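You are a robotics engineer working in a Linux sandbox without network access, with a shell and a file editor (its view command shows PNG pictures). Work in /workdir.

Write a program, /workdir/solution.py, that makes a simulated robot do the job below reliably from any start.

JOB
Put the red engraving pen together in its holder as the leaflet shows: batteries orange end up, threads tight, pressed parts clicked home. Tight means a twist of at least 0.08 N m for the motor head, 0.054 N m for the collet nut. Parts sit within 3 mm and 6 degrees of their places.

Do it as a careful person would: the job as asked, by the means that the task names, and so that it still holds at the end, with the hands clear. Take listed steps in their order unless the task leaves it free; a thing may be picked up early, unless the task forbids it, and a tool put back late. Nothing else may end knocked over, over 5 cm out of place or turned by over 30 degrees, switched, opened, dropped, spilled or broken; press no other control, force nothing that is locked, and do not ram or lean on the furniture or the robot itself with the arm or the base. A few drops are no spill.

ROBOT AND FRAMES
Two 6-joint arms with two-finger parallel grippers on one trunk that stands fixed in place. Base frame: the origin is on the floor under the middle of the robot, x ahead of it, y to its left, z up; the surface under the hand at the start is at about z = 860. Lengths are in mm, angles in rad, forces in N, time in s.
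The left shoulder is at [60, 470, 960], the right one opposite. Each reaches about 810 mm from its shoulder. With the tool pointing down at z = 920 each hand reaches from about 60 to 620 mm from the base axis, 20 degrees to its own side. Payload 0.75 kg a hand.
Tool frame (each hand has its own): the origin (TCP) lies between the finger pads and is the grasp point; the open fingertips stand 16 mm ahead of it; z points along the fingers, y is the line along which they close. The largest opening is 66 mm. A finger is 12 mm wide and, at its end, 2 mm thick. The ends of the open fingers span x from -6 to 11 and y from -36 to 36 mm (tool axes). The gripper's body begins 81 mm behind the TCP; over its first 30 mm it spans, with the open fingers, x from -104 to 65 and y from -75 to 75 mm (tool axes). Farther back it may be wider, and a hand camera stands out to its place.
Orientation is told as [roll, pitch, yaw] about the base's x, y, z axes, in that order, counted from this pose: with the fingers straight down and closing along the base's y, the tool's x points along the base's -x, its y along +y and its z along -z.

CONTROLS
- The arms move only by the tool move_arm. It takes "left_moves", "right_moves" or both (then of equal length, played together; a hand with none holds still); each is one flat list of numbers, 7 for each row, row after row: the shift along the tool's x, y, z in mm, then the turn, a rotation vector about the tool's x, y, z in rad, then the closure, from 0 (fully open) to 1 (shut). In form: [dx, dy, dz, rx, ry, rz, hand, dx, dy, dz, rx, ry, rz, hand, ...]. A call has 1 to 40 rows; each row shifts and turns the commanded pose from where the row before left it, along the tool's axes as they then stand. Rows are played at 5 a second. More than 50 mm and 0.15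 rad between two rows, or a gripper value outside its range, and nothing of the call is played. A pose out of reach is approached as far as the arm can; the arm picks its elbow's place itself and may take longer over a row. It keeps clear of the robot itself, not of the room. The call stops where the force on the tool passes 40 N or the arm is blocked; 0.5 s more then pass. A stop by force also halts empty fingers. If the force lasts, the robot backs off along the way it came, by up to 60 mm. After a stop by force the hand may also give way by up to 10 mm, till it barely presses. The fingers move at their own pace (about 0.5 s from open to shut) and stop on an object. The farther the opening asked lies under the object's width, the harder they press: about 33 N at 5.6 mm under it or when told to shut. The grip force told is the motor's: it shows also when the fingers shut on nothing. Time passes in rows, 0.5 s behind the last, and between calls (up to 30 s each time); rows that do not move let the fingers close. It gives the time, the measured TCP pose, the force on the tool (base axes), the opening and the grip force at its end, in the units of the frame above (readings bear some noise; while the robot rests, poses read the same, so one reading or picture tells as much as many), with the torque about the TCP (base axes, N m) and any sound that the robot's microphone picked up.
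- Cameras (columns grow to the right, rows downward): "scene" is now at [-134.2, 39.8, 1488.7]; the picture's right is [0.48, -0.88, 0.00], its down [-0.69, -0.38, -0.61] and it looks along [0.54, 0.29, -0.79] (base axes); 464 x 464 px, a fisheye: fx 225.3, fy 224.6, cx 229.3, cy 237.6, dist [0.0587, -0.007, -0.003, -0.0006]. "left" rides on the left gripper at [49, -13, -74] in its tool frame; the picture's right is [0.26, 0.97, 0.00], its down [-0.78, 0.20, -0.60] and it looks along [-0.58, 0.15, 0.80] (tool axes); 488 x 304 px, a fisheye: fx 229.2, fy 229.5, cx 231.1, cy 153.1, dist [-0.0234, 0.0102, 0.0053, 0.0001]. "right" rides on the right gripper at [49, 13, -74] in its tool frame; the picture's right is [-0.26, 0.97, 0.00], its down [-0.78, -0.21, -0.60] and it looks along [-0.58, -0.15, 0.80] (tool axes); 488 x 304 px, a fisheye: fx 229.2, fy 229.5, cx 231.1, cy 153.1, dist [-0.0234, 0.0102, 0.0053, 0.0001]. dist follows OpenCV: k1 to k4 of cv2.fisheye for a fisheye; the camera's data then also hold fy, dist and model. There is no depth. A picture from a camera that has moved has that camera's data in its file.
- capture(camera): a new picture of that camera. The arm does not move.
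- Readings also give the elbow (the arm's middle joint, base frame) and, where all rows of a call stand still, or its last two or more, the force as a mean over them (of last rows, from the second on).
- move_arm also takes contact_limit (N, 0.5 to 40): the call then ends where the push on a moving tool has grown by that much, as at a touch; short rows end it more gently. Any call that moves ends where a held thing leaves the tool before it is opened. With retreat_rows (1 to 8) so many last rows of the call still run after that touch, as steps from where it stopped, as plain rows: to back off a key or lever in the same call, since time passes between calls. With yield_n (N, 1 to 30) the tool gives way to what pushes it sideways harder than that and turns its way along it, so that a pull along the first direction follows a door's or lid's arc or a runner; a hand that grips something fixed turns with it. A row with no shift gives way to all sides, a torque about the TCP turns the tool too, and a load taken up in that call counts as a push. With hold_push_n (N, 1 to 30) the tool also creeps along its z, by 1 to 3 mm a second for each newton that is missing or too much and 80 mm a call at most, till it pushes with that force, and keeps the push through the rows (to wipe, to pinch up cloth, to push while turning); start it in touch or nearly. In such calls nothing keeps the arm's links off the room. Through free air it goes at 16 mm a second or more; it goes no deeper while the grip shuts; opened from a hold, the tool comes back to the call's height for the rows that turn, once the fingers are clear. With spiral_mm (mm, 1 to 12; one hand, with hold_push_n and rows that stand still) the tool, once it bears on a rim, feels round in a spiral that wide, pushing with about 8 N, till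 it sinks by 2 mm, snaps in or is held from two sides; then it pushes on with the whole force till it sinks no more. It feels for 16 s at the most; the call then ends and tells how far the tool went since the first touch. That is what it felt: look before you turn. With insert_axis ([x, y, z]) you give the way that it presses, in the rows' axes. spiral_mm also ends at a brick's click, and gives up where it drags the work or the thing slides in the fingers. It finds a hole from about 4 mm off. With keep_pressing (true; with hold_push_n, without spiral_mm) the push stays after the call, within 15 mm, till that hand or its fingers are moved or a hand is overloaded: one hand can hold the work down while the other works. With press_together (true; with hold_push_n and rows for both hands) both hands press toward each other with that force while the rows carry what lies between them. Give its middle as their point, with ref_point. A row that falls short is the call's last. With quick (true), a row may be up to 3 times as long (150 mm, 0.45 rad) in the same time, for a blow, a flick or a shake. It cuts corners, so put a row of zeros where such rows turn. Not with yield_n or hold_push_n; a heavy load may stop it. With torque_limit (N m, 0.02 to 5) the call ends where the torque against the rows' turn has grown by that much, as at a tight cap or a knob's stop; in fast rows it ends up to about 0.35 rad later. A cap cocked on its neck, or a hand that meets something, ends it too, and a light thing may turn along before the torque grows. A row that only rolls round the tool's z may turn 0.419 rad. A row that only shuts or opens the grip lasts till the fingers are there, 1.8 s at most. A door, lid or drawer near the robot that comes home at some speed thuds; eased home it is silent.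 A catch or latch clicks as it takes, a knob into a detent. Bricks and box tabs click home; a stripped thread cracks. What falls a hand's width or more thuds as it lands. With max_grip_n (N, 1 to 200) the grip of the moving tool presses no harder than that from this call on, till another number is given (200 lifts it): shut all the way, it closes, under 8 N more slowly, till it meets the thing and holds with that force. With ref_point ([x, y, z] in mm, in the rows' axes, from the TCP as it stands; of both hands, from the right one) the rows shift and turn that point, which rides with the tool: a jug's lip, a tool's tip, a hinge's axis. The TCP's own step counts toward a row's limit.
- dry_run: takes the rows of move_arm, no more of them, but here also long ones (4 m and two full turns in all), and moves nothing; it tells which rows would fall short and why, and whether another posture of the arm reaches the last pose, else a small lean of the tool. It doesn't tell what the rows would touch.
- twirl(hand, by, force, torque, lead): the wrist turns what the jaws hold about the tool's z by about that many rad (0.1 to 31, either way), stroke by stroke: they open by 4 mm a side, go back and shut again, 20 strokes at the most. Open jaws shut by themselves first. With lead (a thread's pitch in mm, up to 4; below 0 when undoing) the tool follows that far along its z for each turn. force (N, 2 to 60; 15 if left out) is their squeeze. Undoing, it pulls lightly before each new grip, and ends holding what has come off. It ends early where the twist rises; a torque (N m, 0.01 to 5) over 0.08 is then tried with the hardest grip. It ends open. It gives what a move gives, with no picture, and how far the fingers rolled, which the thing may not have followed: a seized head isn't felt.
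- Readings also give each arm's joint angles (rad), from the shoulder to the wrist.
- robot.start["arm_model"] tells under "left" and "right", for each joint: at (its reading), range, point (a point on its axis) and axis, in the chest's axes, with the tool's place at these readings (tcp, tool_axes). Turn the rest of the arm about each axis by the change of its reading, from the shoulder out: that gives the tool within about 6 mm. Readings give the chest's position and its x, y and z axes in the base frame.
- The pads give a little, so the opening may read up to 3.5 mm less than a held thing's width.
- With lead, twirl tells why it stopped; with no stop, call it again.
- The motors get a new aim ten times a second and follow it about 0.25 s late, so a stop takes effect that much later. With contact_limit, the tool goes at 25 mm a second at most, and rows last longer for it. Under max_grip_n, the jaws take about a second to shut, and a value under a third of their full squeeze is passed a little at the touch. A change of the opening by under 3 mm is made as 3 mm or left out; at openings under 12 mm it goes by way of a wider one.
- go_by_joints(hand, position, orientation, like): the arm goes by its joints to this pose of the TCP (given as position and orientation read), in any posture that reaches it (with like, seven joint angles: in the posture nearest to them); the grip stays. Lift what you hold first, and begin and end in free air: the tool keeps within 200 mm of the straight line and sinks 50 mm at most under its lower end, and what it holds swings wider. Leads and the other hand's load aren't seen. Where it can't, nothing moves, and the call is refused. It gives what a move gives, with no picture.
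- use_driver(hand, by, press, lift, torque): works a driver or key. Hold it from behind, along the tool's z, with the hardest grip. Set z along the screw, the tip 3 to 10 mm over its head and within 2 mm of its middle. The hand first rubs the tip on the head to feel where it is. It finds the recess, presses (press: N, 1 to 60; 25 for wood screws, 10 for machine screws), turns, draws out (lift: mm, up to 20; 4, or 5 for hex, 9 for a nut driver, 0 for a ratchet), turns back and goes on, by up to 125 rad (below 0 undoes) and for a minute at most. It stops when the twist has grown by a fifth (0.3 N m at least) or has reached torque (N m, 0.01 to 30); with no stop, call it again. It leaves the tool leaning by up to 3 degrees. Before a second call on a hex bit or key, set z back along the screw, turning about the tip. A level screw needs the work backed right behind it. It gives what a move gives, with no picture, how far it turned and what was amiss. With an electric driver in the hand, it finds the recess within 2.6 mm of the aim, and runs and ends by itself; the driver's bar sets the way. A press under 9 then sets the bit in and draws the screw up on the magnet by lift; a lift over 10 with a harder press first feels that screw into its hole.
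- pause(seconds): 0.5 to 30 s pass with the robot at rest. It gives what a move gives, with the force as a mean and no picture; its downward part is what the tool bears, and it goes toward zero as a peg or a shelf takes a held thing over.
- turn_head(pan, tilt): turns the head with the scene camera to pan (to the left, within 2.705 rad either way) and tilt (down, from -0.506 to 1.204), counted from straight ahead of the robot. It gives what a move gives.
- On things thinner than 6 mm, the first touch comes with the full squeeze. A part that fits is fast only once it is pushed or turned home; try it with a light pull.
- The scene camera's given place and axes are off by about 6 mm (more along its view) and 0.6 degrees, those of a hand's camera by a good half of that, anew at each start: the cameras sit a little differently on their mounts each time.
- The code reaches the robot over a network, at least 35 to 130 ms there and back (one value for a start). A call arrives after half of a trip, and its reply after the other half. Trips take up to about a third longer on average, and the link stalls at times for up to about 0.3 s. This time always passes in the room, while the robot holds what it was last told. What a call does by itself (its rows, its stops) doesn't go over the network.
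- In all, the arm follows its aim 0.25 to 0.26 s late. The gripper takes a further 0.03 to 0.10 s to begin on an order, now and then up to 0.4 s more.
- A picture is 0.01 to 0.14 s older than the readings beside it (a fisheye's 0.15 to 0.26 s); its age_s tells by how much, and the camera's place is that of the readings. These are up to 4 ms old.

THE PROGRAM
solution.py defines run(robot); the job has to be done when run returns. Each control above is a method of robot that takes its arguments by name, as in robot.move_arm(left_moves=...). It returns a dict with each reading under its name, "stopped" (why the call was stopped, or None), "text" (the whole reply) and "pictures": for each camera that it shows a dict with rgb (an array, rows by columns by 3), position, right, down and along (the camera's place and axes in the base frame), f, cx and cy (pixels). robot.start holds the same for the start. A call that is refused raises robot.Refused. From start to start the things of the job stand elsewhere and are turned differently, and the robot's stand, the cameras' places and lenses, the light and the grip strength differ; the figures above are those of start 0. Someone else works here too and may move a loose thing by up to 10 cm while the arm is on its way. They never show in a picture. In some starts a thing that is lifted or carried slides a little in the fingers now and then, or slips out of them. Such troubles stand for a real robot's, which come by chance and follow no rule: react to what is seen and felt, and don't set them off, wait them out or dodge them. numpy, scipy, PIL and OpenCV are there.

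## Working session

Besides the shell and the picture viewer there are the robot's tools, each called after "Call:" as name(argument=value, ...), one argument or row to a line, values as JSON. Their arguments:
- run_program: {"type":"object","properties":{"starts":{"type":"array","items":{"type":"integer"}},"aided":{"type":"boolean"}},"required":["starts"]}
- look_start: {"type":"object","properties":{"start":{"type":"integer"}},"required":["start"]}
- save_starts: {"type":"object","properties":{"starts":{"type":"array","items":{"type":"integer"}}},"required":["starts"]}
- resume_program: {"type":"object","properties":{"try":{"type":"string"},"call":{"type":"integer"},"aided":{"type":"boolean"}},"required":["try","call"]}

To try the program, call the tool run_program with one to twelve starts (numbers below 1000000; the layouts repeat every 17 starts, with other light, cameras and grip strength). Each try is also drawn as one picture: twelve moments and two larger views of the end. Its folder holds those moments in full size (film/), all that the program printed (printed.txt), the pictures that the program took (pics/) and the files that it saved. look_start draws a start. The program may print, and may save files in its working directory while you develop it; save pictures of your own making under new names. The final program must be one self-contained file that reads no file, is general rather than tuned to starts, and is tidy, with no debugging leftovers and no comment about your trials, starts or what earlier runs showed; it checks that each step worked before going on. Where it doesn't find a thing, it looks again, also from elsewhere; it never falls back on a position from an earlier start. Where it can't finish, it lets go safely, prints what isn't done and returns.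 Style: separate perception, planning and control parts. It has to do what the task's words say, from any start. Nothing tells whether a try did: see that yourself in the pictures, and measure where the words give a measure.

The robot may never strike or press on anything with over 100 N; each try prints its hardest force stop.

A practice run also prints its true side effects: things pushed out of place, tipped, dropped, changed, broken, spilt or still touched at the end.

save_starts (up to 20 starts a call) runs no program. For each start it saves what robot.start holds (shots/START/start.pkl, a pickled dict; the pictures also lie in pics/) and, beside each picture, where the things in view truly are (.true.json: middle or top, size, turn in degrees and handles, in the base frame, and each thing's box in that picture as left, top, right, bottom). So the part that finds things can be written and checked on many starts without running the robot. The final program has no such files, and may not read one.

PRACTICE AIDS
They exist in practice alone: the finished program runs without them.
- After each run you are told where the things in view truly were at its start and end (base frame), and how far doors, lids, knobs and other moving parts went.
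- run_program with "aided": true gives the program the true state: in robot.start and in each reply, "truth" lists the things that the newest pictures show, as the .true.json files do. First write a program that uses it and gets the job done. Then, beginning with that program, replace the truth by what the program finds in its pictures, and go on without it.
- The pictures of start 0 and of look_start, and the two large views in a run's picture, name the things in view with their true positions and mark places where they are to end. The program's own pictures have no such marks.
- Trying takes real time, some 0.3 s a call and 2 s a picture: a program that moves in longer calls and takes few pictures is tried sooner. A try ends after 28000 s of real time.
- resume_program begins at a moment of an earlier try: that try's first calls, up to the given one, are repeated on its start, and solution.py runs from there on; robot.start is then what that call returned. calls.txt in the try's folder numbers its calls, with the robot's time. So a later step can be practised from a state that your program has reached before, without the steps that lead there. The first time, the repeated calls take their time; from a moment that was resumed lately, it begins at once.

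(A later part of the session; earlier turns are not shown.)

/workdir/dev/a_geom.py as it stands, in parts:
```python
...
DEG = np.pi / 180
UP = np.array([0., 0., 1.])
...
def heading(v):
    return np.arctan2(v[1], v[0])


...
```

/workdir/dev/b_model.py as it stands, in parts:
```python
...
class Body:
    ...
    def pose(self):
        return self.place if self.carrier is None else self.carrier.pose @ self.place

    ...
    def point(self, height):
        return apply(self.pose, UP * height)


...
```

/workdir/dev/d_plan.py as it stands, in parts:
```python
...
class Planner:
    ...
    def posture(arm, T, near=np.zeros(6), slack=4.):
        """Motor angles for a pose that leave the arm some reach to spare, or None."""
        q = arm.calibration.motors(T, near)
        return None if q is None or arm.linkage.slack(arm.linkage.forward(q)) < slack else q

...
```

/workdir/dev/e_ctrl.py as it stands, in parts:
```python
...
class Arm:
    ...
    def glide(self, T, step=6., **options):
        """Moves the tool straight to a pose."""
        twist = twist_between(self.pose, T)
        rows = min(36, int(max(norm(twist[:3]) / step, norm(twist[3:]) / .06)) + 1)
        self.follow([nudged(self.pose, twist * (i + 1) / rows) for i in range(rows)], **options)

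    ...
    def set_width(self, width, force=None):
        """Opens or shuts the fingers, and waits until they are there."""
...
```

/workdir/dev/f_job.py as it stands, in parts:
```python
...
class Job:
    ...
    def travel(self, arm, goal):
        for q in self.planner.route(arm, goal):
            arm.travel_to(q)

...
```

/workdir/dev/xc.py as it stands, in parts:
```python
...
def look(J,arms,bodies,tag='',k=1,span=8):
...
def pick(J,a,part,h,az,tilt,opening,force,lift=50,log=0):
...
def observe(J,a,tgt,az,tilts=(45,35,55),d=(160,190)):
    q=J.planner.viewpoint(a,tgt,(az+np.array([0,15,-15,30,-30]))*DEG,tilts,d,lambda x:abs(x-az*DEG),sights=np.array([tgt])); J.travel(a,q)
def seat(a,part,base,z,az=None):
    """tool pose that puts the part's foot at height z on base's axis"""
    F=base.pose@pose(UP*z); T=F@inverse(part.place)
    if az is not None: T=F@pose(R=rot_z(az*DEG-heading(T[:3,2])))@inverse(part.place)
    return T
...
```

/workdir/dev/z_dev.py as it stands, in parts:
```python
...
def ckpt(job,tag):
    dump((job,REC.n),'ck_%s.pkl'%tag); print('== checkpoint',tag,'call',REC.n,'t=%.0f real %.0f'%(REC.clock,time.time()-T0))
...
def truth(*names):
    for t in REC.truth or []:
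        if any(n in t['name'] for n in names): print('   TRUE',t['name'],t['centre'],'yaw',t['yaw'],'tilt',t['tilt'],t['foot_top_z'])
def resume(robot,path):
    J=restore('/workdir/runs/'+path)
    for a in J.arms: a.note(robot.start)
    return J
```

```bash
cd /workdir && cat dev/f_job.py dev/z_dev.py dev/xc.py dev/x19.py mk pr
```

```text
# ======================================================================================================
# The job
# ======================================================================================================

class Job:
    def __init__(self, robot):
        self.rig = Rig(robot)
        self.arms = self.rig.arms
        self.board = Body('board', BOARD)
        self.holder = Body('holder', HOLDER, pose(HOLDER_AT), self.board)
        self.parts = {name: Part(name) for name in Part.KINDS}
        self.bodies, self.obstacles = [self.board, self.holder], []
        for part in self.parts.values():
            if part.home:
                part.place, part.carrier = pose(part.home), self.board
                self.bodies.append(part)
        self.eyes, self.planner = Eyes(self.bodies, self.arms), Planner(self.bodies, self.obstacles, self.arms)

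    def travel(self, arm, goal):
        for q in self.planner.route(arm, goal):
            arm.travel_to(q)

    def look(self, arms, loose=(), reaches=Eyes.NEAR, tag='', span=8):
        self.rig.call('pause', seconds=.5)
        pictures = [arm.picture() for arm in arms]
        before = [p.base for p in pictures], [b.pose for b, _ in loose]
        priors = {p: p.base for p in pictures}
        for p in pictures:
            self.eyes.aim_camera(p, span, (-1, 0, 1), 1)
        cov = self.eyes.fit(pictures, loose, reaches, priors)
        for arm, picture in zip(arms, pictures):
            arm.learn(cov[picture])
        print(' look', REC.n, tag, *['%s %s %.2f' % (p.arm.side[0], twist_between(b, p.base) * [1, 1, 1, 57, 57, 57], self.eyes.score([p], None)[0]) for b, p in zip(before[0], pictures)])
        for T, (b, _) in zip(before[1], loose):
            print('     ', b.name, b.pose[:3, 3], 'axis', b.pose[:2, 2] / DEG, 'yaw %.1f' % (heading(b.pose[:, 0]) / DEG), 'moved', twist_between(T, b.pose) * [1, 1, 1, 57, 57, 57], 'sd', np.sqrt(np.diag(cov[b])) * [1, 1, 1, 57, 57, 57], *['%.2f/%.0f' % self.eyes.score([p], [b]) for p in pictures])
        snap(self.eyes, pictures, tag)
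        return pictures

    def calibrate(self, arm):
        target = self.holder.point(20)
        toward = heading(target - arm.linkage.shoulder)
        for i, (turn, tilts, distances) in enumerate([(0, (15, 25), (260, 300)), (-35, (30, 40), (220, 260)), (35, (25, 35), (220, 260))]):
            q = self.planner.viewpoint(arm, target, toward + (turn + np.array([0, -10, 10, -20, 20])) * DEG, tilts, distances, lambda a: abs(a - toward - turn * DEG))
            self.travel(arm, q)
            picture = arm.picture()
            if i == 0:
                arm.mount, found = locate_camera_on_hand([picture], arm.given_mount)
                print('mount', twist_between(arm.given_mount, arm.mount), found)
            b = picture.base
            score, cov = self.eyes.aim_camera(picture, 40 if i == 0 else 16, (-6, -3, 0, 3, 6) if i == 0 else (-2, 0, 2), 2)
            arm.learn(cov)
            print('cal', REC.n, arm.side, score, twist_between(b, picture.base) * [1, 1, 1, 57, 57, 57])
            snap(self.eyes, [picture], 'cal')


# ---- development harness (not part of the final program) ----
import pickle, time, traceback, io, os, sys
np.set_printoptions(precision=2,suppress=True,linewidth=200)
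class Rec:
    def __init__(s,r): s.r=r; s.start=r.start; s.Refused=r.Refused; s.n=0; s.log=[]; s.clock=r.start.get('clock',0); s.truth=r.start.get('truth')
    def __getattr__(s,name):
        f=getattr(s.r,name)
        def g(**kw):
            s.n+=1
            try: d=f(**kw)
            except s.Refused as e: print('REFUSED',s.n,name,e); s.n-=1; raise
            s.clock=d.get('clock',s.clock); s.truth=d.get('truth',s.truth); s.log.append((s.n,name,kw,{k:v for k,v in d.items() if k!='pictures'}))
            snd=[l for l in d.get('text','').split('\n') if l and not l.startswith(('left','right','clock','chest','head pan','picture','truth'))]
            if snd and name!='capture': print('  [%d %s]'%(s.n,name),' | '.join(snd)[:300])
            return d
        return g
REC=None
class Pk(pickle.Pickler):
    def persistent_id(s,o):
        if o is REC: return 'robot'
        if isinstance(o,type) and globals().get(o.__name__) is o and o.__module__==Rec.__module__: return o.__name__
        if isinstance(o,dict) and o and all(isinstance(k,float) for k in o): return 'empty'
        if isinstance(o,np.ndarray) and o.dtype==np.float32 and o.ndim==3: return 'none'
class Up(pickle.Unpickler):
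    def persistent_load(s,k): return REC if k=='robot' else {} if k=='empty' else None if k=='none' else globals()[k]
def dump(o,f): 
    with open(f,'wb') as h: Pk(h).dump(o)
def load(f): return Up(open(f,'rb')).load()
def revive(p): p.image=cv2.GaussianBlur(p.rgb.astype('f4'),(0,0),.7); return p
def ckpt(job,tag):
    dump((job,REC.n),'ck_%s.pkl'%tag); print('== checkpoint',tag,'call',REC.n,'t=%.0f real %.0f'%(REC.clock,time.time()-T0))
def restore(path):
    job,REC.n=load(path); return job
def overlay(eyes,p,sc=2,wanted=None):
    im=cv2.resize(np.ascontiguousarray(p.rgb[:,:,::-1]),None,fx=sc,fy=sc,interpolation=cv2.INTER_CUBIC); o=eyes.outline(p,wanted); off,c=p.find_edges(o.pixels,o.normals,2)
    for u,r,k in zip(o.pixels,off,c): cv2.circle(im,tuple(np.round(((u+.5)*sc-.5)*8).astype(int).tolist()),6,(0,255,0) if abs(r)<.6 and k>2 else (255,0,255),-1,cv2.LINE_AA,3)
    return np.ascontiguousarray(im[::-1,::-1]) if p.arm else im
def snap(eyes,pics,tag=''):
    dump((eyes.bodies,eyes.arms,pics),'v%04d_%s.pkl'%(REC.n,tag.replace(' ','_')))
def run(robot):
    global REC,T0
    REC=Rec(robot); T0=time.time()
    try: main(REC)
    except Exception: traceback.print_exc(file=sys.stdout)
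    finally:
        pickle.dump(REC.log,open('log.pkl','wb')); print('calls',REC.n,'real %.0f'%(time.time()-T0)); print(' '*3000)
def truth(*names):
    for t in REC.truth or []:
        if any(n in t['name'] for n in names): print('   TRUE',t['name'],t['centre'],'yaw',t['yaw'],'tilt',t['tilt'],t['foot_top_z'])
def resume(robot,path):
    J=restore('/workdir/runs/'+path)
    for a in J.arms: a.note(robot.start)
    return J
Part.wide=property(lambda s:2*np.abs(s.skin[:,0]).max())
def doubt(J,b,k=1):
    if b is J.holder: return spread((.6,.6,.03),(.03,.03,.8))*k*k
    if isinstance(b.carrier,Arm): return spread_about(inverse(b.place)@pose(GRIP_POINT),(.7,.3,.7),(.7,3,.7))*k*k
    if b.carrier is J.holder: return spread_about(pose(UP*15),(.15,.15,.1),(.8,.8,.8))*k*k
    if b.carrier is J.board or b.carrier is None: return spread((.6,.6,.1),(.5,.5,2))*k*k
    return spread((.2,.2,2),(.5,.5,.1))*k*k
def look(J,arms,bodies,tag='',k=1,span=8):
    J.rig.call('pause', seconds=.5); t0=time.process_time()
    pictures=[a.picture() for a in arms]; loose=[(b,doubt(J,b,k)) for b in bodies]
    before=[p.base for p in pictures],[b.pose for b in bodies]
    priors={p:p.base for p in pictures}; priors.update({b:b.place for b in bodies})
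    for p in pictures: J.eyes.aim_camera(p,span,(-1,0,1),1)
    for b,c in loose: J.eyes.search(pictures,b,c)
    cov=J.eyes.fit(pictures,loose,Eyes.NEAR,priors)
    for a,p in zip(arms,pictures): a.learn(cov[p])
    D=np.array([1,1,1,57,57,57])
    print(' look',REC.n,tag,'cpu %.1f'%(time.process_time()-t0),*['%s %s %.2f'%(p.arm.side[0],twist_between(b,p.base)*D,J.eyes.score([p],None)[0]) for b,p in zip(before[0],pictures)])
    for T,b in zip(before[1],bodies):
        print('     ',b.name,b.pose[:3,3],'axis',b.pose[:2,2]/DEG,'yaw %.1f'%(heading(b.pose[:,0])/DEG),'moved',twist_between(T,b.pose)*D,*['%.2f/%.0f'%J.eyes.score([p],[b]) for p in pictures])
    snap(J.eyes,pictures,tag); return pictures
def pick(J,a,part,h,az,tilt,opening,force,lift=50,log=0):
    R=leaning(az*DEG,tilt*DEG); g=lambda d=0:shifted(hand_at(part.point(h),R),UP*d); top=max(part.length-h,0)+8
    print('pick',part.name,'clearance',J.planner.clearance(a,J.planner.posture(a,g()),opening,[part]),'slack',a.linkage.slack(g()))
    J.travel(a,J.planner.posture(a,g(top+25))); a.set_width(opening)
    a.glide(g(top)); print('  glide miss',a.miss(g(top),GRIP_POINT))
    look(J,[a],[part],'pre')
    n=REC.n; a.glide(g(4)); a.align(g(4),GRIP_POINT,.7,min(5,(opening-part.wide)/2-1.5),log=log); a.sink(g(),GRIP_POINT,log=log); print('  lowered',REC.n-n,a.miss(g(),GRIP_POINT))
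    a.set_width(0,force); print('  grip',a.width,a.miss(g(),GRIP_POINT))
    look(J,[a],[part],'shut'); part.put(part.pose,a); T=a.pose
    a.follow([shifted(T,UP*d) for d in (2,4,7,10,13,16,20,25,30,38,lift)]); print('  lift miss',a.miss(shifted(T,UP*lift),GRIP_POINT))
def observe(J,a,tgt,az,tilts=(45,35,55),d=(160,190)):
    q=J.planner.viewpoint(a,tgt,(az+np.array([0,15,-15,30,-30]))*DEG,tilts,d,lambda x:abs(x-az*DEG),sights=np.array([tgt])); J.travel(a,q)
def seat(a,part,base,z,az=None):
    """tool pose that puts the part's foot at height z on base's axis"""
    F=base.pose@pose(UP*z); T=F@inverse(part.place)
    if az is not None: T=F@pose(R=rot_z(az*DEG-heading(T[:3,2])))@inverse(part.place)
    return T
def peck(J,a,part,base,z,others,az=None,within=.35,depth=5,tries=6,log=1):
    foot=lambda:part.place[:3,3]; g=lambda d:seat(a,part,base,z+d,az)
    a.glide(g(8)); print('  glide miss',a.miss(g(8),foot()))
    for i in range(tries):
        look(J,J.arms,others+[part],'hover')
        a.align(g(3),foot(),within,log=log)
        left=a.sink(g(-depth),foot(),log=log)
        print('  peck',i,'left',left)
        if left<depth-2.5: return True
        look(J,J.arms,others+[part],'rim'); print('   rim miss',a.miss(g(0),foot()))
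        a.glide(g(8)); print('  glide miss',a.miss(g(8),foot()))
def lower(J,a,part,base,z,az=None,log=1):
    return a.sink(seat(a,part,base,z,az),part.place[:3,3],pace=5,stall=8,log=log)
def release(J,a,part,base,width,up=40):
    a.relax(); a.set_width(width); part.put(part.pose,base); T=a.pose
    a.glide(shifted(T,UP*up)); print('  retreat miss',a.miss(shifted(T,UP*up),GRIP_POINT))
def orbit(a,T,centre,a0,a1,dz0=0,dz1=0,step=6,**kw):
    n=int(abs(a1-a0)/step)+1; h0=heading(T[:3,2])
    ps=[nudged(T,np.r_[0,0,dz0+(dz1-dz0)*(i+1)/n,0,0,(a0+(a1-a0)*(i+1)/n)*DEG-h0],centre) for i in range(n)]
    a.follow(ps,**kw); return a.miss(ps[-1],GRIP_POINT)
def tr(*names):
    print('   TRUE',*['%s %s y%d t%d z%s;'%(t['name'][:9],t['centre'][:2],t['yaw'],t['tilt'],t['foot_top_z']) for t in REC.truth or [] if any(n in t['name'] for n in names)])
def lying(centre,head,length):
    a=np.array([np.cos(head*DEG),np.sin(head*DEG),0]); return pose(np.array(centre)-a*length/2,np.c_[-UP,np.cross(a,-UP),a])
def doubt2(b):
    Rw=b.pose[:3,:3].T
    return spread_about(pose(UP*b.length/2,Rw),(2,2,1),(2,2,8))
_doubt=doubt
def doubt(J,b,k=1): return doubt2(b)*k*k if b.carrier is None else _doubt(J,b,k)
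def take(J,a,part,grip,opening,force,top=25,lift=50,log=0,within=.7):
    g=lambda d=0:shifted(part.pose@grip,UP*d)
    print('take',part.name,a.side,'clearance',J.planner.clearance(a,J.planner.posture(a,g()),opening,[part]),'slack',a.linkage.slack(g()),'tool z',g()[:3,2])
    J.travel(a,J.planner.posture(a,g(top+25))); a.set_width(opening)
    if part.carrier is None: look(J,[a],[part],'far')
    a.glide(g(top)); look(J,[a],[part],'pre')
    n=REC.n; a.glide(g(4)); a.align(g(4),GRIP_POINT,within,min(5,(opening-part.wide)/2-1.5),log=log); a.sink(g(),GRIP_POINT,log=log); print('  lowered',REC.n-n,a.miss(g(),GRIP_POINT))
    if force is None: return
    a.set_width(0,force); print('  grip',a.width,a.miss(g(),GRIP_POINT)); lift_up(J,a,part,lift)
def lift_up(J,a,part,lift=50):
    look(J,[a],[part],'shut'); part.put(part.pose,a); T=a.pose
    a.follow([shifted(T,UP*d) for d in (2,4,7,10,13,16,20,25,30,38,lift)]); print('  lift miss',a.miss(shifted(T,UP*lift),GRIP_POINT))
def gf(a): return REC.log[-1][3][a.side+'_grip_force']
def park(J,a): J.travel(a,J.planner.parking(a))
def push(J,a,part,base,z,az,forces):
    foot=part.place[:3,3]; T=seat(a,part,base,z,az)
    for f in forces:
        left=-a.miss(T,foot)[2]
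        a.press(shifted(T,UP*max(left-2,0)),f); print('  push',f,a.miss(T,foot),twist_between(a.pose,T)[3:]/DEG,a.force,a.width)
def squash(s,a):
    y=inverse(s.pose)[:3,:3]@a.pose[:3,1]; s.place=s.place@pose(R=rot_z(heading(y)-np.pi/2)); s.shapes=[Squashed(Part.KINDS[s.name][2][0],min(1,(a.width+.6)/25.8))]
def main(robot):
    J=resume(robot,'028_start13/ck_on.pkl'); L,R=J.arms; P=J.planner; a=R; az=60; REC.n-=1
    b=J.parts['barrel']; H=J.holder; m=J.parts['motor head']; s=J.parts['sleeve']; r=J.parts['nose ring']
    L.set_width(66); s.shapes=Part.KINDS['sleeve'][2]
    release(J,a,s,m,42,55); s.place=pose(UP*16); R.set_width(66)
    observe(J,R,m.point(55),30,(55,45,65))
    pick(J,L,r,6.2,-66,45,40,200,log=1); truth('ring')
    J.travel(L,P.posture(L,seat(L,r,m,66+25,-61)))
    look(J,[L,R],[H,b,r],'hover'); truth('ring'); ckpt(J,'held')
    if not peck(J,L,r,m,66,[b],-61,tries=4): ckpt(J,'rim'); return
    print('left',lower(J,L,r,m,43,-61))
    look(J,[L,R],[b,r],'in'); truth('ring'); ckpt(J,'on')
    push(J,L,r,m,43,-61,(4,8,12,16,20))
    look(J,[L,R],[b,r],'pushed'); truth('ring')
    release(J,L,r,m,42,50)
    look(J,[L,R],[H,b,r],'free'); truth('ring','holder'); ckpt(J,'ring')
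#!/bin/sh
# mk [experiment] : build solution.py
cd /workdir/dev
if [ -n "$1" ]; then cat a_geom.py b_model.py c_see.py d_plan.py e_ctrl.py f_job.py z_dev.py xc.py $1.py > ../solution.py
else cat a_geom.py b_model.py c_see.py d_plan.py e_ctrl.py f_job.py g_run.py > ../solution.py; fi
python -m py_compile ../solution.py
#!/bin/sh
cat /workdir/runs/$(printf %03d $1)_*/printed.txt | tr -s ' ' | cut -c1-${2:-200}
```

```bash
cd /workdir && cat tools/v.py tools/lib2.py tools/lg.py && ls tools runs && ./pr 30 && cat shots/13/pics/*scene*.true.json | head -120
```

```text
# v.py run call... [z=zoom] [raw] : overlays (z: crop about the middle)
exec(open('/workdir/tools/lib2.py').read())
z=[float(a[2:]) for a in sys.argv if a.startswith('z=')]; raw='raw' in sys.argv; ims=[]
for c in [a for a in sys.argv[2:] if a.isdigit()]:
    e,ps,name=view(sys.argv[1],c)
    for p in ps:
        sc=z[0] if z else 1.3
        im=overlay(e,p,sc) if not raw else np.ascontiguousarray(cv2.resize(p.rgb[::-1,::-1,::-1],None,fx=sc,fy=sc,interpolation=cv2.INTER_CUBIC))
        if z and sc>2: cx,cy=int((487-p.centre[0])*sc),int((303-p.centre[1]+22)*sc); im=im[max(0,cy-300):cy+300,cx-240:cx+240].copy()
        cv2.putText(im,name+' '+(p.arm.side[0] if p.arm else ''),(3,14),0,.5,(255,255,0),1); ims.append(im)
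grid(ims,min(len(ims),1950//ims[0].shape[1]))
import sys,pickle,json,glob,time,os
for f in ('a_geom','b_model','c_see','d_plan','e_ctrl','f_job','z_dev'):
    if os.path.exists(f'/workdir/dev/{f}.py'): exec(compile(open(f'/workdir/dev/{f}.py').read(),f,'exec'))
def grid(ims,cols,out='/workdir/tmp/a.png'):
    h=max(i.shape[0] for i in ims); w=max(i.shape[1] for i in ims); ims=[cv2.copyMakeBorder(i,0,h-i.shape[0],0,w-i.shape[1],0) for i in ims]
    while len(ims)%cols: ims.append(np.zeros_like(ims[0]))
    cv2.imwrite(out,np.vstack([np.hstack(ims[i:i+cols]) for i in range(0,len(ims),cols)]))
def rundir(n): return glob.glob('/workdir/runs/%03d_*'%int(n))[0]
def view(run,call):
    f=glob.glob(rundir(run)+'/v%04d_*.pkl'%int(call))[-1]; b,a,p=load(f); return Eyes(b,a),[revive(x) for x in p],f.split('/')[-1][:-4]
COL=[(200,0,0),(0,0,220),(0,150,0),(0,140,255),(160,0,160),(120,120,0),(0,0,0)]
def plot(curves,title='',w=310,h=300):
    im=np.full((h,w,3),255,'u1'); X=np.concatenate([c[0] for c in curves]); Y=np.concatenate([c[1] for c in curves])
    x0,x1,y0,y1=X.min(),X.max()+1e-9,Y.min(),Y.max()+1e-9
    fx=lambda x:(30+(x-x0)/(x1-x0)*(w-38)); fy=lambda y:(h-18-(y-y0)/(y1-y0)*(h-36))
    for lo,hi,ax in ((x0,x1,0),(y0,y1,1)):
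        st=10**np.floor(np.log10((hi-lo)/2.5)); st*=1 if (hi-lo)/st<8 else 2 if (hi-lo)/st<16 else 5
        for v in np.arange(np.ceil(lo/st),hi/st)*st:
            if ax==0: cv2.line(im,(int(fx(v)),15),(int(fx(v)),h-15),(220,)*3); cv2.putText(im,'%g'%round(v,4),(int(fx(v))-8,h-3),0,.35,(0,0,0))
            else: cv2.line(im,(28,int(fy(v))),(w,int(fy(v))),(220,)*3); cv2.putText(im,'%g'%round(v,4),(0,int(fy(v))+3),0,.35,(0,0,0))
    for (x,y),c in zip(curves,COL):
        P=np.c_[fx(np.array(x)),fy(np.array(y))].round().astype(int); cv2.polylines(im,[P],False,c,1,cv2.LINE_AA)
        for p in P: cv2.circle(im,tuple(p.tolist()),2,c,-1)
    cv2.putText(im,title,(35,11),0,.4,(0,0,0)); return im
# lg.py run side from to
import sys,pickle,glob,numpy as np
np.set_printoptions(precision=2,suppress=True,linewidth=220)
log=pickle.load(open(glob.glob('/workdir/runs/%03d_*'%int(sys.argv[1]))[0]+'/log.pkl','rb')); s={'l':'left','r':'right'}[sys.argv[2]]
for n,name,kw,d in log:
    if int(sys.argv[3])<=n<=int(sys.argv[4]) and s+'_position' in d:
        m=np.array(kw.get(s+'_moves',[0]*7)).reshape(-1,7)
        print(n,name[:5],len(m),m[:,:3].sum(0),np.round(m[:,3:6].sum(0)*1e3).astype(int),'|',np.array(d[s+'_position']),np.round(np.array(d[s+'_orientation'])*1e3).astype(int),np.round(np.delete(d[s+'_joint angles'],2)*1e3).astype(int),np.array(d[s+'_contact_force']),d[s+'_grip_width'])
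runs:
002_start0
003_start0
004_start13
005_start13
006_start13
007_start13
008_start13
009_start13
010_start13
011_start13
012_start13
013_start13
014_start13
015_start13
016_start13
017_start13
018_start12
018_start14
019_start13
020_start13
021_start13
022_start13
023_start13
024_start13
025_start13
026_start13
027_start13
028_start13
029_start13
030_start13

tools:
ba.py
cq.py
em.py
fing.py
fing2.py
jan.py
jan2.py
lg.py
lib.py
lib2.py
mont.py
ov1.py
ov2.py
rect.py
side.py
starts.py
stiff.py
v.py
 retreat miss [ 0.19 0.39 -0.53]
pick nose ring clearance 0.3222143899740786 slack 226.5152480979923
 glide miss [-0.03 -0.28 -0.63]
 look 404 pre cpu 0.3 l [ 0.9 -1.01 0.23 -0.41 0.17 -0.14] 0.52
 nose ring [275.47 -5.13 868.99] axis [0.13 0.01] yaw 0.0 moved [ 0.17 -0.13 -0.01 -0.01 0.13 0. ] 0.78/39
 align 405 [-0.2 -0.65 -0.9 ] [ 0.08 -0. -0.11]
 sink 405 [-0.2 -0.65 -4.9 ] [0.8 0.8 2.1]
 sink 406 [ 0.42 -0.21 -1.68] [ 0.4 -1. 1.6]
 sink 407 [ 0.3 -0.12 -0.16] [ 0.2 -0.6 3.6]
 lowered 3 [ 0.3 -0.12 -0.16]
 grip 24.1 [-0.28 -0.53 0.16]
 look 410 shut cpu 0.2 l [ 0.1 -0.43 0.47 -0.05 0.01 0.03] 0.53
 nose ring [275.51 -5.36 869. ] axis [0.05 0. ] yaw 0.0 moved [ 0.05 -0.23 0.01 0.01 -0.07 0. ] 0.69/32
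 lift miss [-0.33 -0.54 -0.31]
 TRUE nose ring [276.0, -5.0, 924.0] yaw -90.0 tilt 1 [919.0, 929.0]
 look 416 hover cpu 0.6 l [ 0.16 0.54 0.31 0.15 0.04 -0.01] 0.58 r [ 0.66 0.84 -0.79 -0.58 -0.51 -0.01] 0.60
 holder [355.34 -60.24 868.95] axis [-0.02 0.01] yaw -0.7 moved [ 0.29 -0.61 0. 0. -0. -0.36] 0.00/0 0.59/68
 barrel [355.28 -60.07 880.83] axis [0.42 0.27] yaw -1.3 moved [ 0.37 -0.82 0.03 -0.94 -0.27 -0.52] 0.00/0 0.66/28
 nose ring [ 355.53 -58.29 1064.55] axis [-0.49 -0.15] yaw 4.7 moved [ 0.27 0.6 0.36 0.13 -0.53 -0.01] 0.66/31 0.50/18
 TRUE nose ring [355.0, -60.0, 1068.0] yaw -86.0 tilt 1 [1063.0, 1073.0]
== checkpoint held call 416 t=558 real 38
 glide miss [ 0.1 0.1 -2.23]
 look 420 hover cpu 0.5 l [ 0.16 0.1 -0.42 -0.05 -0.05 -0.06] 0.61 r [-0.09 0.05 0.03 -0.04 -0.04 0. ] 0.61
 barrel [355.3 -60.07 880.84] axis [0.42 0.38] yaw -1.5 moved [ 0.02 -0.01 0.01 -0.12 -0.01 -0.19] 0.00/0 0.67/28
 nose ring [ 355.91 -58.77 1043.48] axis [-0.23 0.74] yaw 5.5 moved [-0.04 0.46 -0.25 0.04 -0.24 -0.06] 0.65/32 0.62/14
 align 420 [ 0.08 0.14 -7.45] [-0.05 0.21 0.09]
 align 421 [-0.29 -0.58 -1.74] [0.09 0.22 0.01]
 align 422 [ 1.34 0.89 -1.11] [0.22 0.11 0.16]
 align 423 [-0.46 -0.94 -1.11] [-0.07 0.03 -0.19]
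 align 424 [ 0.03 -0.72 -1.67] [-0.13 -0.1 -0.1 ]
 align 425 [-0.23 0.87 -0.74] [0.32 0.17 0.15]
 align 426 [0.23 0.23 0.66] [0.03 0.09 0.08]
 sink 426 [ 0.23 0.12 -7.34] [ 0.4 -1.1 2.7]
 sink 427 [ 0.2 0.11 -5.44] [ 1.5 -0.1 3.4]
 sink 428 [ 0.28 0.34 -2.86] [ 0.7 -1.4 3.2]
 sink 429 [ 0.02 0.24 -0.55] [-0.1 -0.4 3.3]
 peck 0 left 0.5482101595619042
 sink 429 [ 0.03 -0.01 -18.55] [-0.1 -0.4 3.3]
 sink 430 [ 0.06 -0.26 -13.42] [ 1.3 -0.7 2.7]
 sink 431 [ 0.01 -0.1 -8.85] [ 0.7 -0.5 2.7]
 sink 432 [ 0.12 -0.68 -3.4 ] [ 1.4 -0.7 2.5]
 sink 433 [-0.35 -0.14 -2.46] [-0.1 -0.6 5.2]
 sink 434 [-0.69 0.66 -2.63] [-1. -0.2 5.5]
 sink 435 [-1.06 1.54 -2.42] [ 1. -2.5 8.1]
 sink 436 [-1.19 1.71 -2.43] [ 1.2 -1.5 7.4]
 sink 437 [-1.44 1.86 -2.37] [ 0.3 -1.5 8.4]
 sink 438 [-1.8 2.8 -2.44] [ 1.2 -2.7 11.3]
left 2.4429993639879513
 look 441 in cpu 0.5 l [-0.16 0.5 -0.37 -0.11 0.21 0.02] 0.57 r [-0.19 0.41 -0.02 -0.02 -0.06 0.01] 0.60
 barrel [355.24 -59.83 880.87] axis [ 1.17 -0.86] yaw -1.5 moved [-0.06 0.25 0.02 1.23 0.75 0.02] 0.84/12 0.68/28
 nose ring [ 357.42 -61.45 1012.81] axis [ 0.59 -0.23] yaw 5.7 moved [-0.37 0.7 -0.2 2.42 1.5 -0.03] 0.48/26 0.35/13
 TRUE nose ring [358.0, -64.0, 1017.0] yaw -88.0 tilt 1 [1012.0, 1022.0]
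== checkpoint on call 441 t=590 real 78
 push 4 [ 0.2 -0.4 -2.22] [0.13 0.06 0.07] [-3.5 5.9 4.8] 23.4
 push 8 [ 0.09 -0.04 -1.94] [0.33 0.17 0.18] [-2.7 5.7 11.1] 23.4
 push 12 [ 0.16 0.17 -1.76] [0.38 0.19 0.06] [-0.3 0.8 16.8] 23.4
 [445 move_arm] heard: snap
 push 16 [ 0.51 -0.14 -0.95] [ 0.33 -0.06 0.15] [ 0. 0. 20.6] 23.4
 push 20 [ 0.41 -0.69 -0.59] [ 0.17 -0.01 0.2 ] [-3.3 5. 22.2] 23.4
 look 449 pushed cpu 0.5 l [-0.22 -0.12 -0.26 -0.05 0.05 0.01] 0.57 r [-0.05 0.14 0.04 -0.01 -0. 0.02] 0.61
 barrel [355.39 -59.79 880.9 ] axis [ 1.08 -1.04] yaw -1.4 moved [ 0.15 0.04 0.03 0.19 -0.09 0.12] 0.73/13 0.68/28
 nose ring [ 357.2 -61.5 1011.42] axis [ 1.27 -1.64] yaw 5.6 moved [-0.19 -0.25 0.29 1.21 0.5 -0.02] 0.46/25 0.43/13
 TRUE nose ring [357.0, -64.0, 1016.0] yaw -90.0 tilt 2 [1011.0, 1021.0]
 retreat miss [-1.35 0.06 5.4 ]
 look 455 free cpu 0.7 l [ 0.14 0.52 0.11 0.02 -0.09 0.04] 0.57 r [ 0.12 -0.1 0. -0.03 -0. -0.01] 0.60
 holder [355.38 -60.21 868.95] axis [-0.02 0.02] yaw -0.7 moved [ 0.03 0.03 -0. -0. -0. -0.01] 0.00/0 0.59/67
 barrel [355.55 -60.12 880.89] axis [0.4 0.51] yaw -1.5 moved [ 0.17 -0.33 -0.01 -1.55 -0.68 -0.12] 0.00/0 0.69/28
 nose ring [ 355.5 -57.97 1011.66] axis [ 0.82 -0.12] yaw 5.6 moved [-1.1 3.12 0.45 -1.51 -0.54 -0.12] 0.62/37 0.37/25
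 TRUE nose ring [356.0, -60.0, 1016.0] yaw -90.0 tilt 0 [1011.0, 1020.0]
 TRUE assembly holder [356.0, -60.0, 890.0] yaw -91.0 tilt 0 [869.0, 911.0]
== checkpoint ring call 455 t=606 real 100
calls 455 real 100
 
{"time_s": 0.0, "things": [{"name": "battery barrel", "centre": [383.0, 34.0, 917.0], "size": [22.0, 22.0, 96.0], "yaw": -90.0, "tilt": 0, "foot_top_z": [869.0, 965.0], "box": [117, 213, 133, 233]}, {"name": "battery", "centre": [383.0, 89.0, 891.0], "size": [10.0, 10.0, 44.0], "yaw": -90.0, "tilt": 0, "foot_top_z": [869.0, 913.0]}, {"name": "battery", "centre": [328.0, 89.0, 891.0], "size": [10.0, 10.0, 44.0], "yaw": -90.0, "tilt": 0, "foot_top_z": [869.0, 913.0]}, {"name": "rubber grip sleeve", "centre": [456.0, -201.0, 872.0], "size": [26.0, 26.0, 28.0], "yaw": 97.0, "tilt": 90, "foot_top_z": [857.0, 888.0], "box": [176, 186, 186, 195]}, {"name": "motor head", "centre": [380.0, -152.0, 902.0], "size": [23.0, 23.0, 66.0], "yaw": -90.0, "tilt": 0, "foot_top_z": [869.0, 935.0], "box": [172, 196, 181, 212]}, {"name": "nose ring", "centre": [275.0, -5.0, 873.0], "size": [26.0, 24.0, 9.0], "yaw": -90.0, "tilt": 0, "foot_top_z": [869.0, 878.0], "box": [147, 246, 155, 253]}, {"name": "yellow-banded burr", "centre": [295.0, -152.0, 893.0], "size": [2.0, 2.0, 38.0], "yaw": -90.0, "tilt": 1, "foot_top_z": [874.0, 912.0]}, {"name": "collet nut", "centre": [271.0, 52.0, 877.0], "size": [14.0, 14.0, 16.0], "yaw": -90.0, "tilt": 0, "foot_top_z": [869.0, 884.0]}, {"name": "clear guard cap", "centre": [321.0, -233.0, 878.0], "size": [20.0, 20.0, 46.0], "yaw": -53.0, "tilt": 89, "foot_top_z": [868.0, 889.0], "box": [197, 204, 212, 213]}, {"name": "pen parts board", "centre": [335.0, -60.0, 872.0], "size": [356.0, 180.0, 25.0], "yaw": -90.0, "tilt": 0, "foot_top_z": [860.0, 885.0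], "box": [107, 192, 217, 278]}, {"name": "assembly holder", "centre": [355.0, -60.0, 890.0], "size": [90.0, 90.0, 42.0], "yaw": -90.0, "tilt": 0, "foot_top_z": [869.0, 911.0], "box": [140, 210, 173, 240]}, {"name": "engraving pen leaflet", "centre": [322.0, -509.0, 993.0], "size": [420.0, 193.0, 265.0], "yaw": -90.0, "tilt": 0, "foot_top_z": [860.0, 1125.0], "box": [207, 113, 320, 222]}, {"name": "polishing cloth", "centre": [335.0, 246.0, 861.0], "corners": [[433.0, 340.0, 862.0], [236.0, 353.0, 861.0], [225.0, 159.0, 861.0], [422.0, 146.0, 862.0]], "top_z": 864.0, "own_corners": [[236.0, 353.0, 861.0], [225.0, 159.0, 861.0], [422.0, 146.0, 862.0], [433.0, 340.0, 862.0]], "lies_open": 1.0, "box": [56, 240, 115, 317]}, {"name": "heart stencil", "centre": [530.0, -235.0, 860.0], "size": [100.0, 100.0, 0.0], "yaw": -94.0, "tilt": 0, "foot_top_z": [860.0, 860.0], "box": [166, 168, 197, 191]}, {"name": "star stencil", "centre": [535.0, -370.0, 860.0], "size": [100.0, 100.0, 0.0], "yaw": -87.0, "tilt": 0, "foot_top_z": [860.0, 860.0], "box": [193, 156, 219, 176]}, {"name": "leaf stencil", "centre": [530.0, 35.0, 860.0], "size": [100.0, 100.0, 0.0], "yaw": -92.0, "tilt": 0, "foot_top_z": [860.0, 860.0], "box": [108, 193, 136, 222]}]}
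```

View /workdir/start0/pics/000_scene.png

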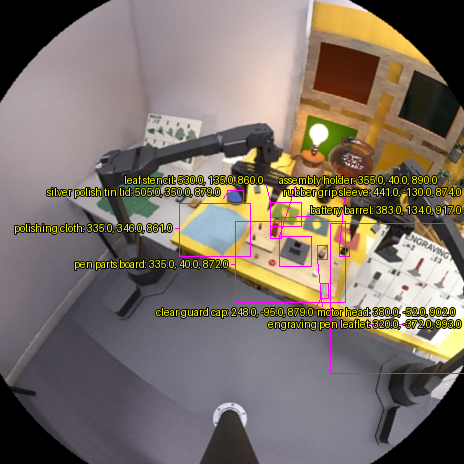

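```bash
cd /workdir && cat > dev/x20.py <<'EOF'
def main(robot):
    J=resume(robot,'030_start13/ck_ring.pkl'); L,R=J.arms; P=J.planner
    b=J.parts['barrel']; H=J.holder; m=J.parts['motor head']; s=J.parts['sleeve']; r=J.parts['nose ring']; u=J.parts['burr']
    m.place=pose(UP*86); r.place=pose(UP*44); s.place=pose(UP*16)
    L.set_width(66)
    look(J,[L,R],[H,b],'free')
    observe(J,L,m.point(66),-30,(55,45,65))
    look(J,[L,R],[H,b],'free2')
    toward=heading(u.point(0)-R.linkage.shoulder)/DEG; print('toward',toward)
    pick(J,R,u,27,toward,45,20,200,log=1); truth('burr')
    ckpt(J,'burr_up')
    J.travel(R,P.posture(R,seat(R,u,m,66+25,58)))
    look(J,[L,R],[H,b,u],'hover'); truth('burr','motor')
    R.glide(seat(R,u,m,66+8,58))
    look(J,[L,R],[H,b,u],'hover'); truth('burr','motor'); ckpt(J,'held')
EOF
./mk x20
```

```text
(no output)
```

Call:
resume_program(
  try="030_start13",
  call=455,
  aided=true,
)

```text
start 13: the program ran to its end; ended at 647 s after 32 calls; force stops 0; side effects: ek tip is still touched; picture: runs/031_start13/film.png
truly, at the start (base frame, mm): battery barrel middle [383.0, 34.0, 917.0], turned -90.0 degrees; battery middle [383.0, 89.0, 891.0], turned -90.0 degrees; battery middle [328.0, 89.0, 891.0], turned -90.0 degrees; rubber grip sleeve middle [456.0, -201.0, 872.0], turned 97.0 degrees; motor head middle [380.0, -152.0, 902.0], turned -90.0 degrees; nose ring middle [275.0, -5.0, 873.0], turned -90.0 degrees; yellow-banded burr middle [295.0, -152.0, 893.0], turned -90.0 degrees; collet nut middle [271.0, 52.0, 877.0], turned -90.0 degrees; clear guard cap middle [321.0, -233.0, 878.0], turned -53.0 degrees; pen parts board middle [335.0, -60.0, 872.0], turned -90.0 degrees; assembly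 holder middle [355.0, -60.0, 890.0], turned -90.0 degrees; engraving pen leaflet middle [322.0, -509.0, 993.0], turned -90.0 degrees; polishing cloth middle [335.0, 246.0, 861.0], its own corners [[236.0, 353.0, 861.0], [225.0, 159.0, 861.0], [422.0, 146.0, 862.0], [433.0, 340.0, 862.0]], 100% lying open; heart stencil middle [530.0, -235.0, 860.0], turned -94.0 degrees; star stencil middle [535.0, -370.0, 860.0], turned -87.0 degrees; leaf stencil middle [530.0, 35.0, 860.0], turned -92.0 degrees
truly, at the end (base frame, mm): battery barrel middle [356.0, -60.0, 929.0], turned -91.0 degrees; rubber grip sleeve middle [356.0, -60.0, 997.0], turned 44.0 degrees; motor head middle [356.0, -60.0, 1000.0], turned -80.0 degrees; nose ring middle [356.0, -60.0, 1016.0], turned -90.0 degrees; yellow-banded burr middle [355.0, -60.0, 1064.0], turned -85.0 degrees; collet nut middle [272.0, 52.0, 877.0], turned -90.0 degrees; clear guard cap middle [321.0, -233.0, 878.0], turned -53.0 degrees; assembly holder middle [356.0, -60.0, 890.0], turned -91.0 degrees; pen parts board middle [336.0, -60.0, 872.0], turned -90.0 degrees; leaf stencil middle [530.0, 35.0, 860.0], turned -92.0 degrees; diamond stencil middle [535.0, -100.0, 860.0], turned -88.0 degrees; polishing cloth middle [335.0, 246.0, 861.0], its own corners [[236.0, 353.0, 861.0], [225.0, 159.0, 861.0], [422.0, 146.0, 862.0], [433.0, 340.0, 862.0]], 100% lying open; top left drawer unit drawer middle [453.0, 35.0, 744.0], slid to 0.0 (shut 0.0, open 475.0); heart stencil middle [530.0, -235.0, 860.0], turned -94.0 degrees; air plant middle [691.0, -101.0, 1011.0], turned -90.0 degrees; silver polish tin lid middle [505.0, 250.0, 879.0], turned -90.0 degrees
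truly, parts that move: top left drawer unit drawer slides from 0 (shut) to 475 (open) mm: 0 at the start, 0 to 0 on the way, 0 at the end
```

```bash
cd /workdir && ./pr 31 && ls runs/031_start13/*.pkl && python tools/v.py 31 $(ls runs/031_start13/v*.pkl | tail -1 | sed 's/.*\/v0*\([0-9]*\)_.*/\1/') z=5 raw && cp tmp/a.png tmp/b.png &&  python tools/v.py 31 $(ls runs/031_start13/v*.pkl | tail -1 | sed 's/.*\/v0*\([0-9]*\)_.*/\1/') z=5 && python -c "
import cv2,numpy as np
cv2.imwrite('tmp/a.png',np.hstack([cv2.imread('tmp/b.png'),cv2.imread('tmp/a.png')]))"
```

```text
 look 459 free cpu 0.6 l [ 0.53 0.23 -0.14 -0.08 0.07 -0.02] 0.58 r [-0.09 0. -0.26 0. -0.03 0.02] 0.62
 holder [355.46 -60.36 868.96] axis [-0.03 0.02] yaw -0.7 moved [ 0.08 -0.15 0. -0. -0. -0.06] 0.00/0 0.61/67
 barrel [355.69 -60.36 880.95] axis [0.32 0.82] yaw -1.7 moved [ 0.14 -0.24 0.06 -0.31 -0.08 -0.19] 0.00/0 0.71/27
 look 463 free2 cpu 0.6 l [ 0.5 -0.15 -0.89 -0.19 -0.21 0.08] 0.53 r [ 0.06 -0.02 -0.13 0.04 0.01 0.03] 0.61
 holder [355.41 -60.21 868.96] axis [-0.03 0.02] yaw -0.7 moved [-0.04 0.15 0. -0. 0. 0.04] 0.59/30 0.59/67
 barrel [355.74 -60.18 881.04] axis [0.19 0.56] yaw -2.1 moved [ 0.05 0.18 0.1 0.25 -0.13 -0.4 ] 0.72/33 0.71/27
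toward 53.550003253438625
pick burr clearance 10.774116684945204 slack 341.3347652563243
 glide miss [-0.78 1.31 1.25]
 look 468 pre cpu 0.2 r [-0.71 1.01 -0.17 0.06 0.03 0.24] 0.53
 burr [ 295.27 -151.86 874. ] axis [ 0.27 -0.26] yaw 0.0 moved [ 0.17 -0.16 -0. 0.26 0.27 0. ] 0.50/36
 align 469 [-0.79 1.35 -0. ] [-0.04 0.13 0.16]
 align 470 [-0.38 -0.77 -0.9 ] [0.09 0.29 0.03]
 align 471 [-0.85 -0.49 -2.55] [-0.32 0.07 0.27]
 align 472 [-0.16 -0.14 -1.1 ] [ 0.04 0.13 -0.2 ]
 sink 472 [-0.16 -0.14 -5.1 ] [1.1 0.9 3.4]
 sink 473 [-0.06 0.76 -2.02] [ 0.3 -0.4 2.4]
 sink 474 [0.23 0.94 0.32] [-0.1 -1.2 1.9]
 lowered 6 [0.23 0.94 0.32]
 grip 1.0 [0.26 1.04 0.73]
 look 477 shut cpu 0.2 r [-0.67 0.58 -0.12 0.05 -0.14 -0.06] 0.56
 burr [ 295.05 -151.58 874. ] axis [ 0.24 -0.22] yaw 0.0 moved [-0.23 0.28 0. -0.04 -0.03 0. ] 0.56/12
 lift miss [ 0.61 -0.05 -0.69]
 TRUE yellow-banded burr [297.0, -152.0, 944.0] yaw -90.0 tilt 0 [925.0, 963.0]
== checkpoint burr_up call 478 t=640 real 27
 look 483 hover cpu 0.5 l [-0.57 -0.34 -0.26 0.14 -0.06 0.09] 0.51 r [ 1.93 0.13 0.15 -0.03 -0.16 -0.02] 0.53
 holder [355.09 -60.04 868.96] axis [-0.02 0.02] yaw -0.6 moved [-0.33 0.17 0. -0. 0. 0.08] 0.62/23 0.00/0
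 barrel [355.47 -59.97 881.08] axis [0.05 0.41] yaw -2.3 moved [-0.27 0.2 0.03 0.16 -0.14 -0.22] 0.72/32 0.00/0
 burr [ 356.62 -58.44 1062.36] axis [-0.41 0.81] yaw 5.1 moved [ 2.4 0.43 0.14 -0.6 -0.32 -0.02] 0.46/30 0.53/26
 TRUE motor head [356.0, -60.0, 1000.0] yaw -80.0 tilt 0 [967.0, 1033.0]
 TRUE yellow-banded burr [357.0, -60.0, 1082.0] yaw -85.0 tilt 1 [1063.0, 1101.0]
 look 487 hover cpu 0.5 l [-0.12 0.12 -0.01 0.03 0.02 0.04] 0.49 r [ 0. -0.67 0.21 0.02 -0.06 0.09] 0.58
 holder [354.82 -59.91 868.96] axis [-0.02 0.02] yaw -0.5 moved [-0.27 0.13 -0. -0. 0. 0.06] 0.63/22 0.00/0
 barrel [355.16 -59.79 881.08] axis [0.26 0.27] yaw -2.5 moved [-0.31 0.18 0. 0.14 0.2 -0.18] 0.73/32 0.00/0
 burr [ 355.79 -57.73 1044.9 ] axis [-1.91 -2.02] yaw 5.0 moved [ 1.05 0.61 0.27 2.36 -1.9 0.09] 0.29/30 0.58/26
 TRUE motor head [356.0, -60.0, 1000.0] yaw -80.0 tilt 0 [967.0, 1033.0]
 TRUE yellow-banded burr [355.0, -60.0, 1064.0] yaw -85.0 tilt 0 [1045.0, 1083.0]
== checkpoint held call 487 t=647 real 38
calls 487 real 38
 
runs/031_start13/ck_burr_up.pkl
runs/031_start13/ck_held.pkl
runs/031_start13/log.pkl
runs/031_start13/v0459_free.pkl
runs/031_start13/v0463_free2.pkl
runs/031_start13/v0468_pre.pkl
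runs/031_start13/v0477_shut.pkl
runs/031_start13/v0483_hover.pkl
runs/031_start13/v0487_hover.pkl
```

View /workdir/tmp/a.png

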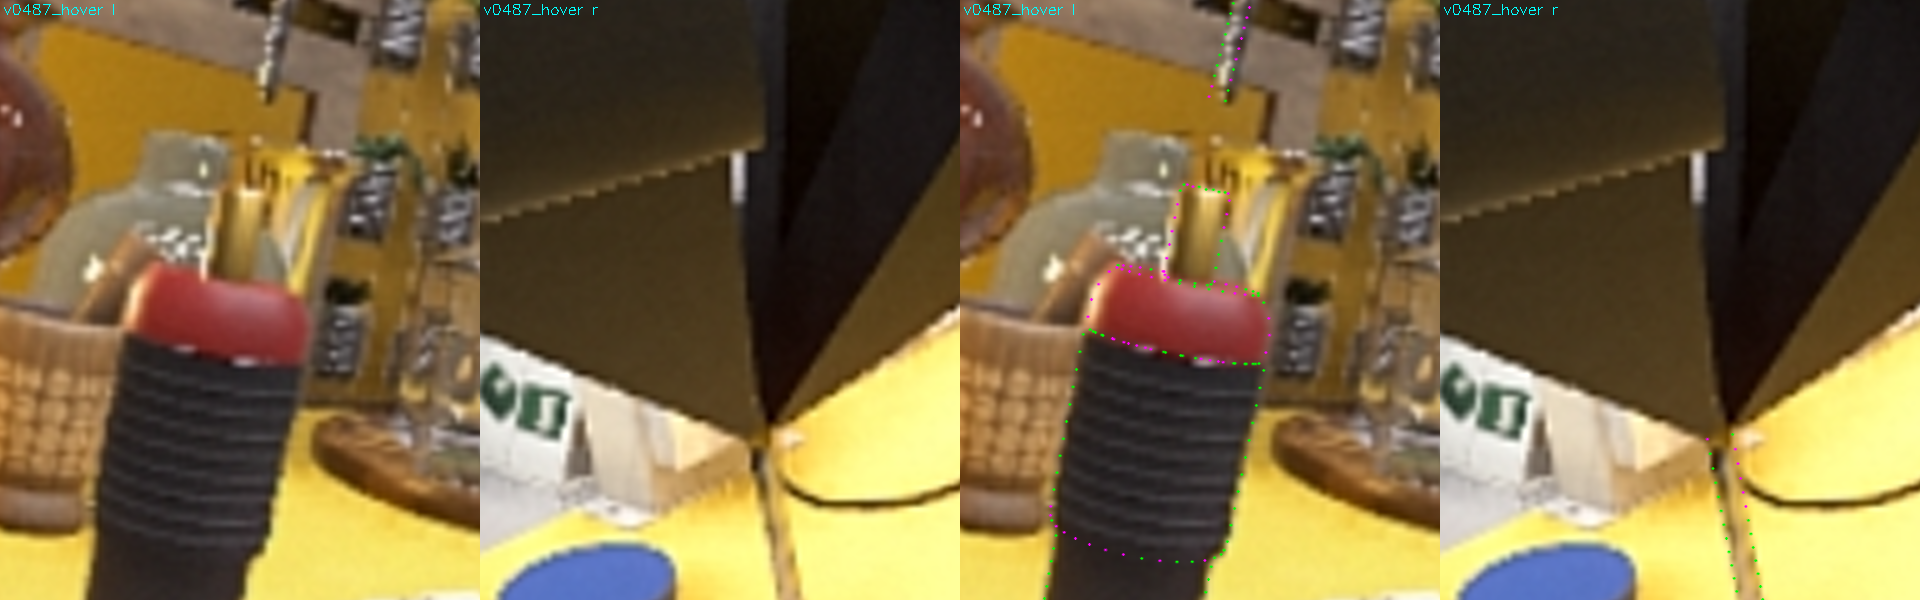

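```bash
cd /workdir && python tools/v.py 31 487 z=2
```

```text
(no output)
```

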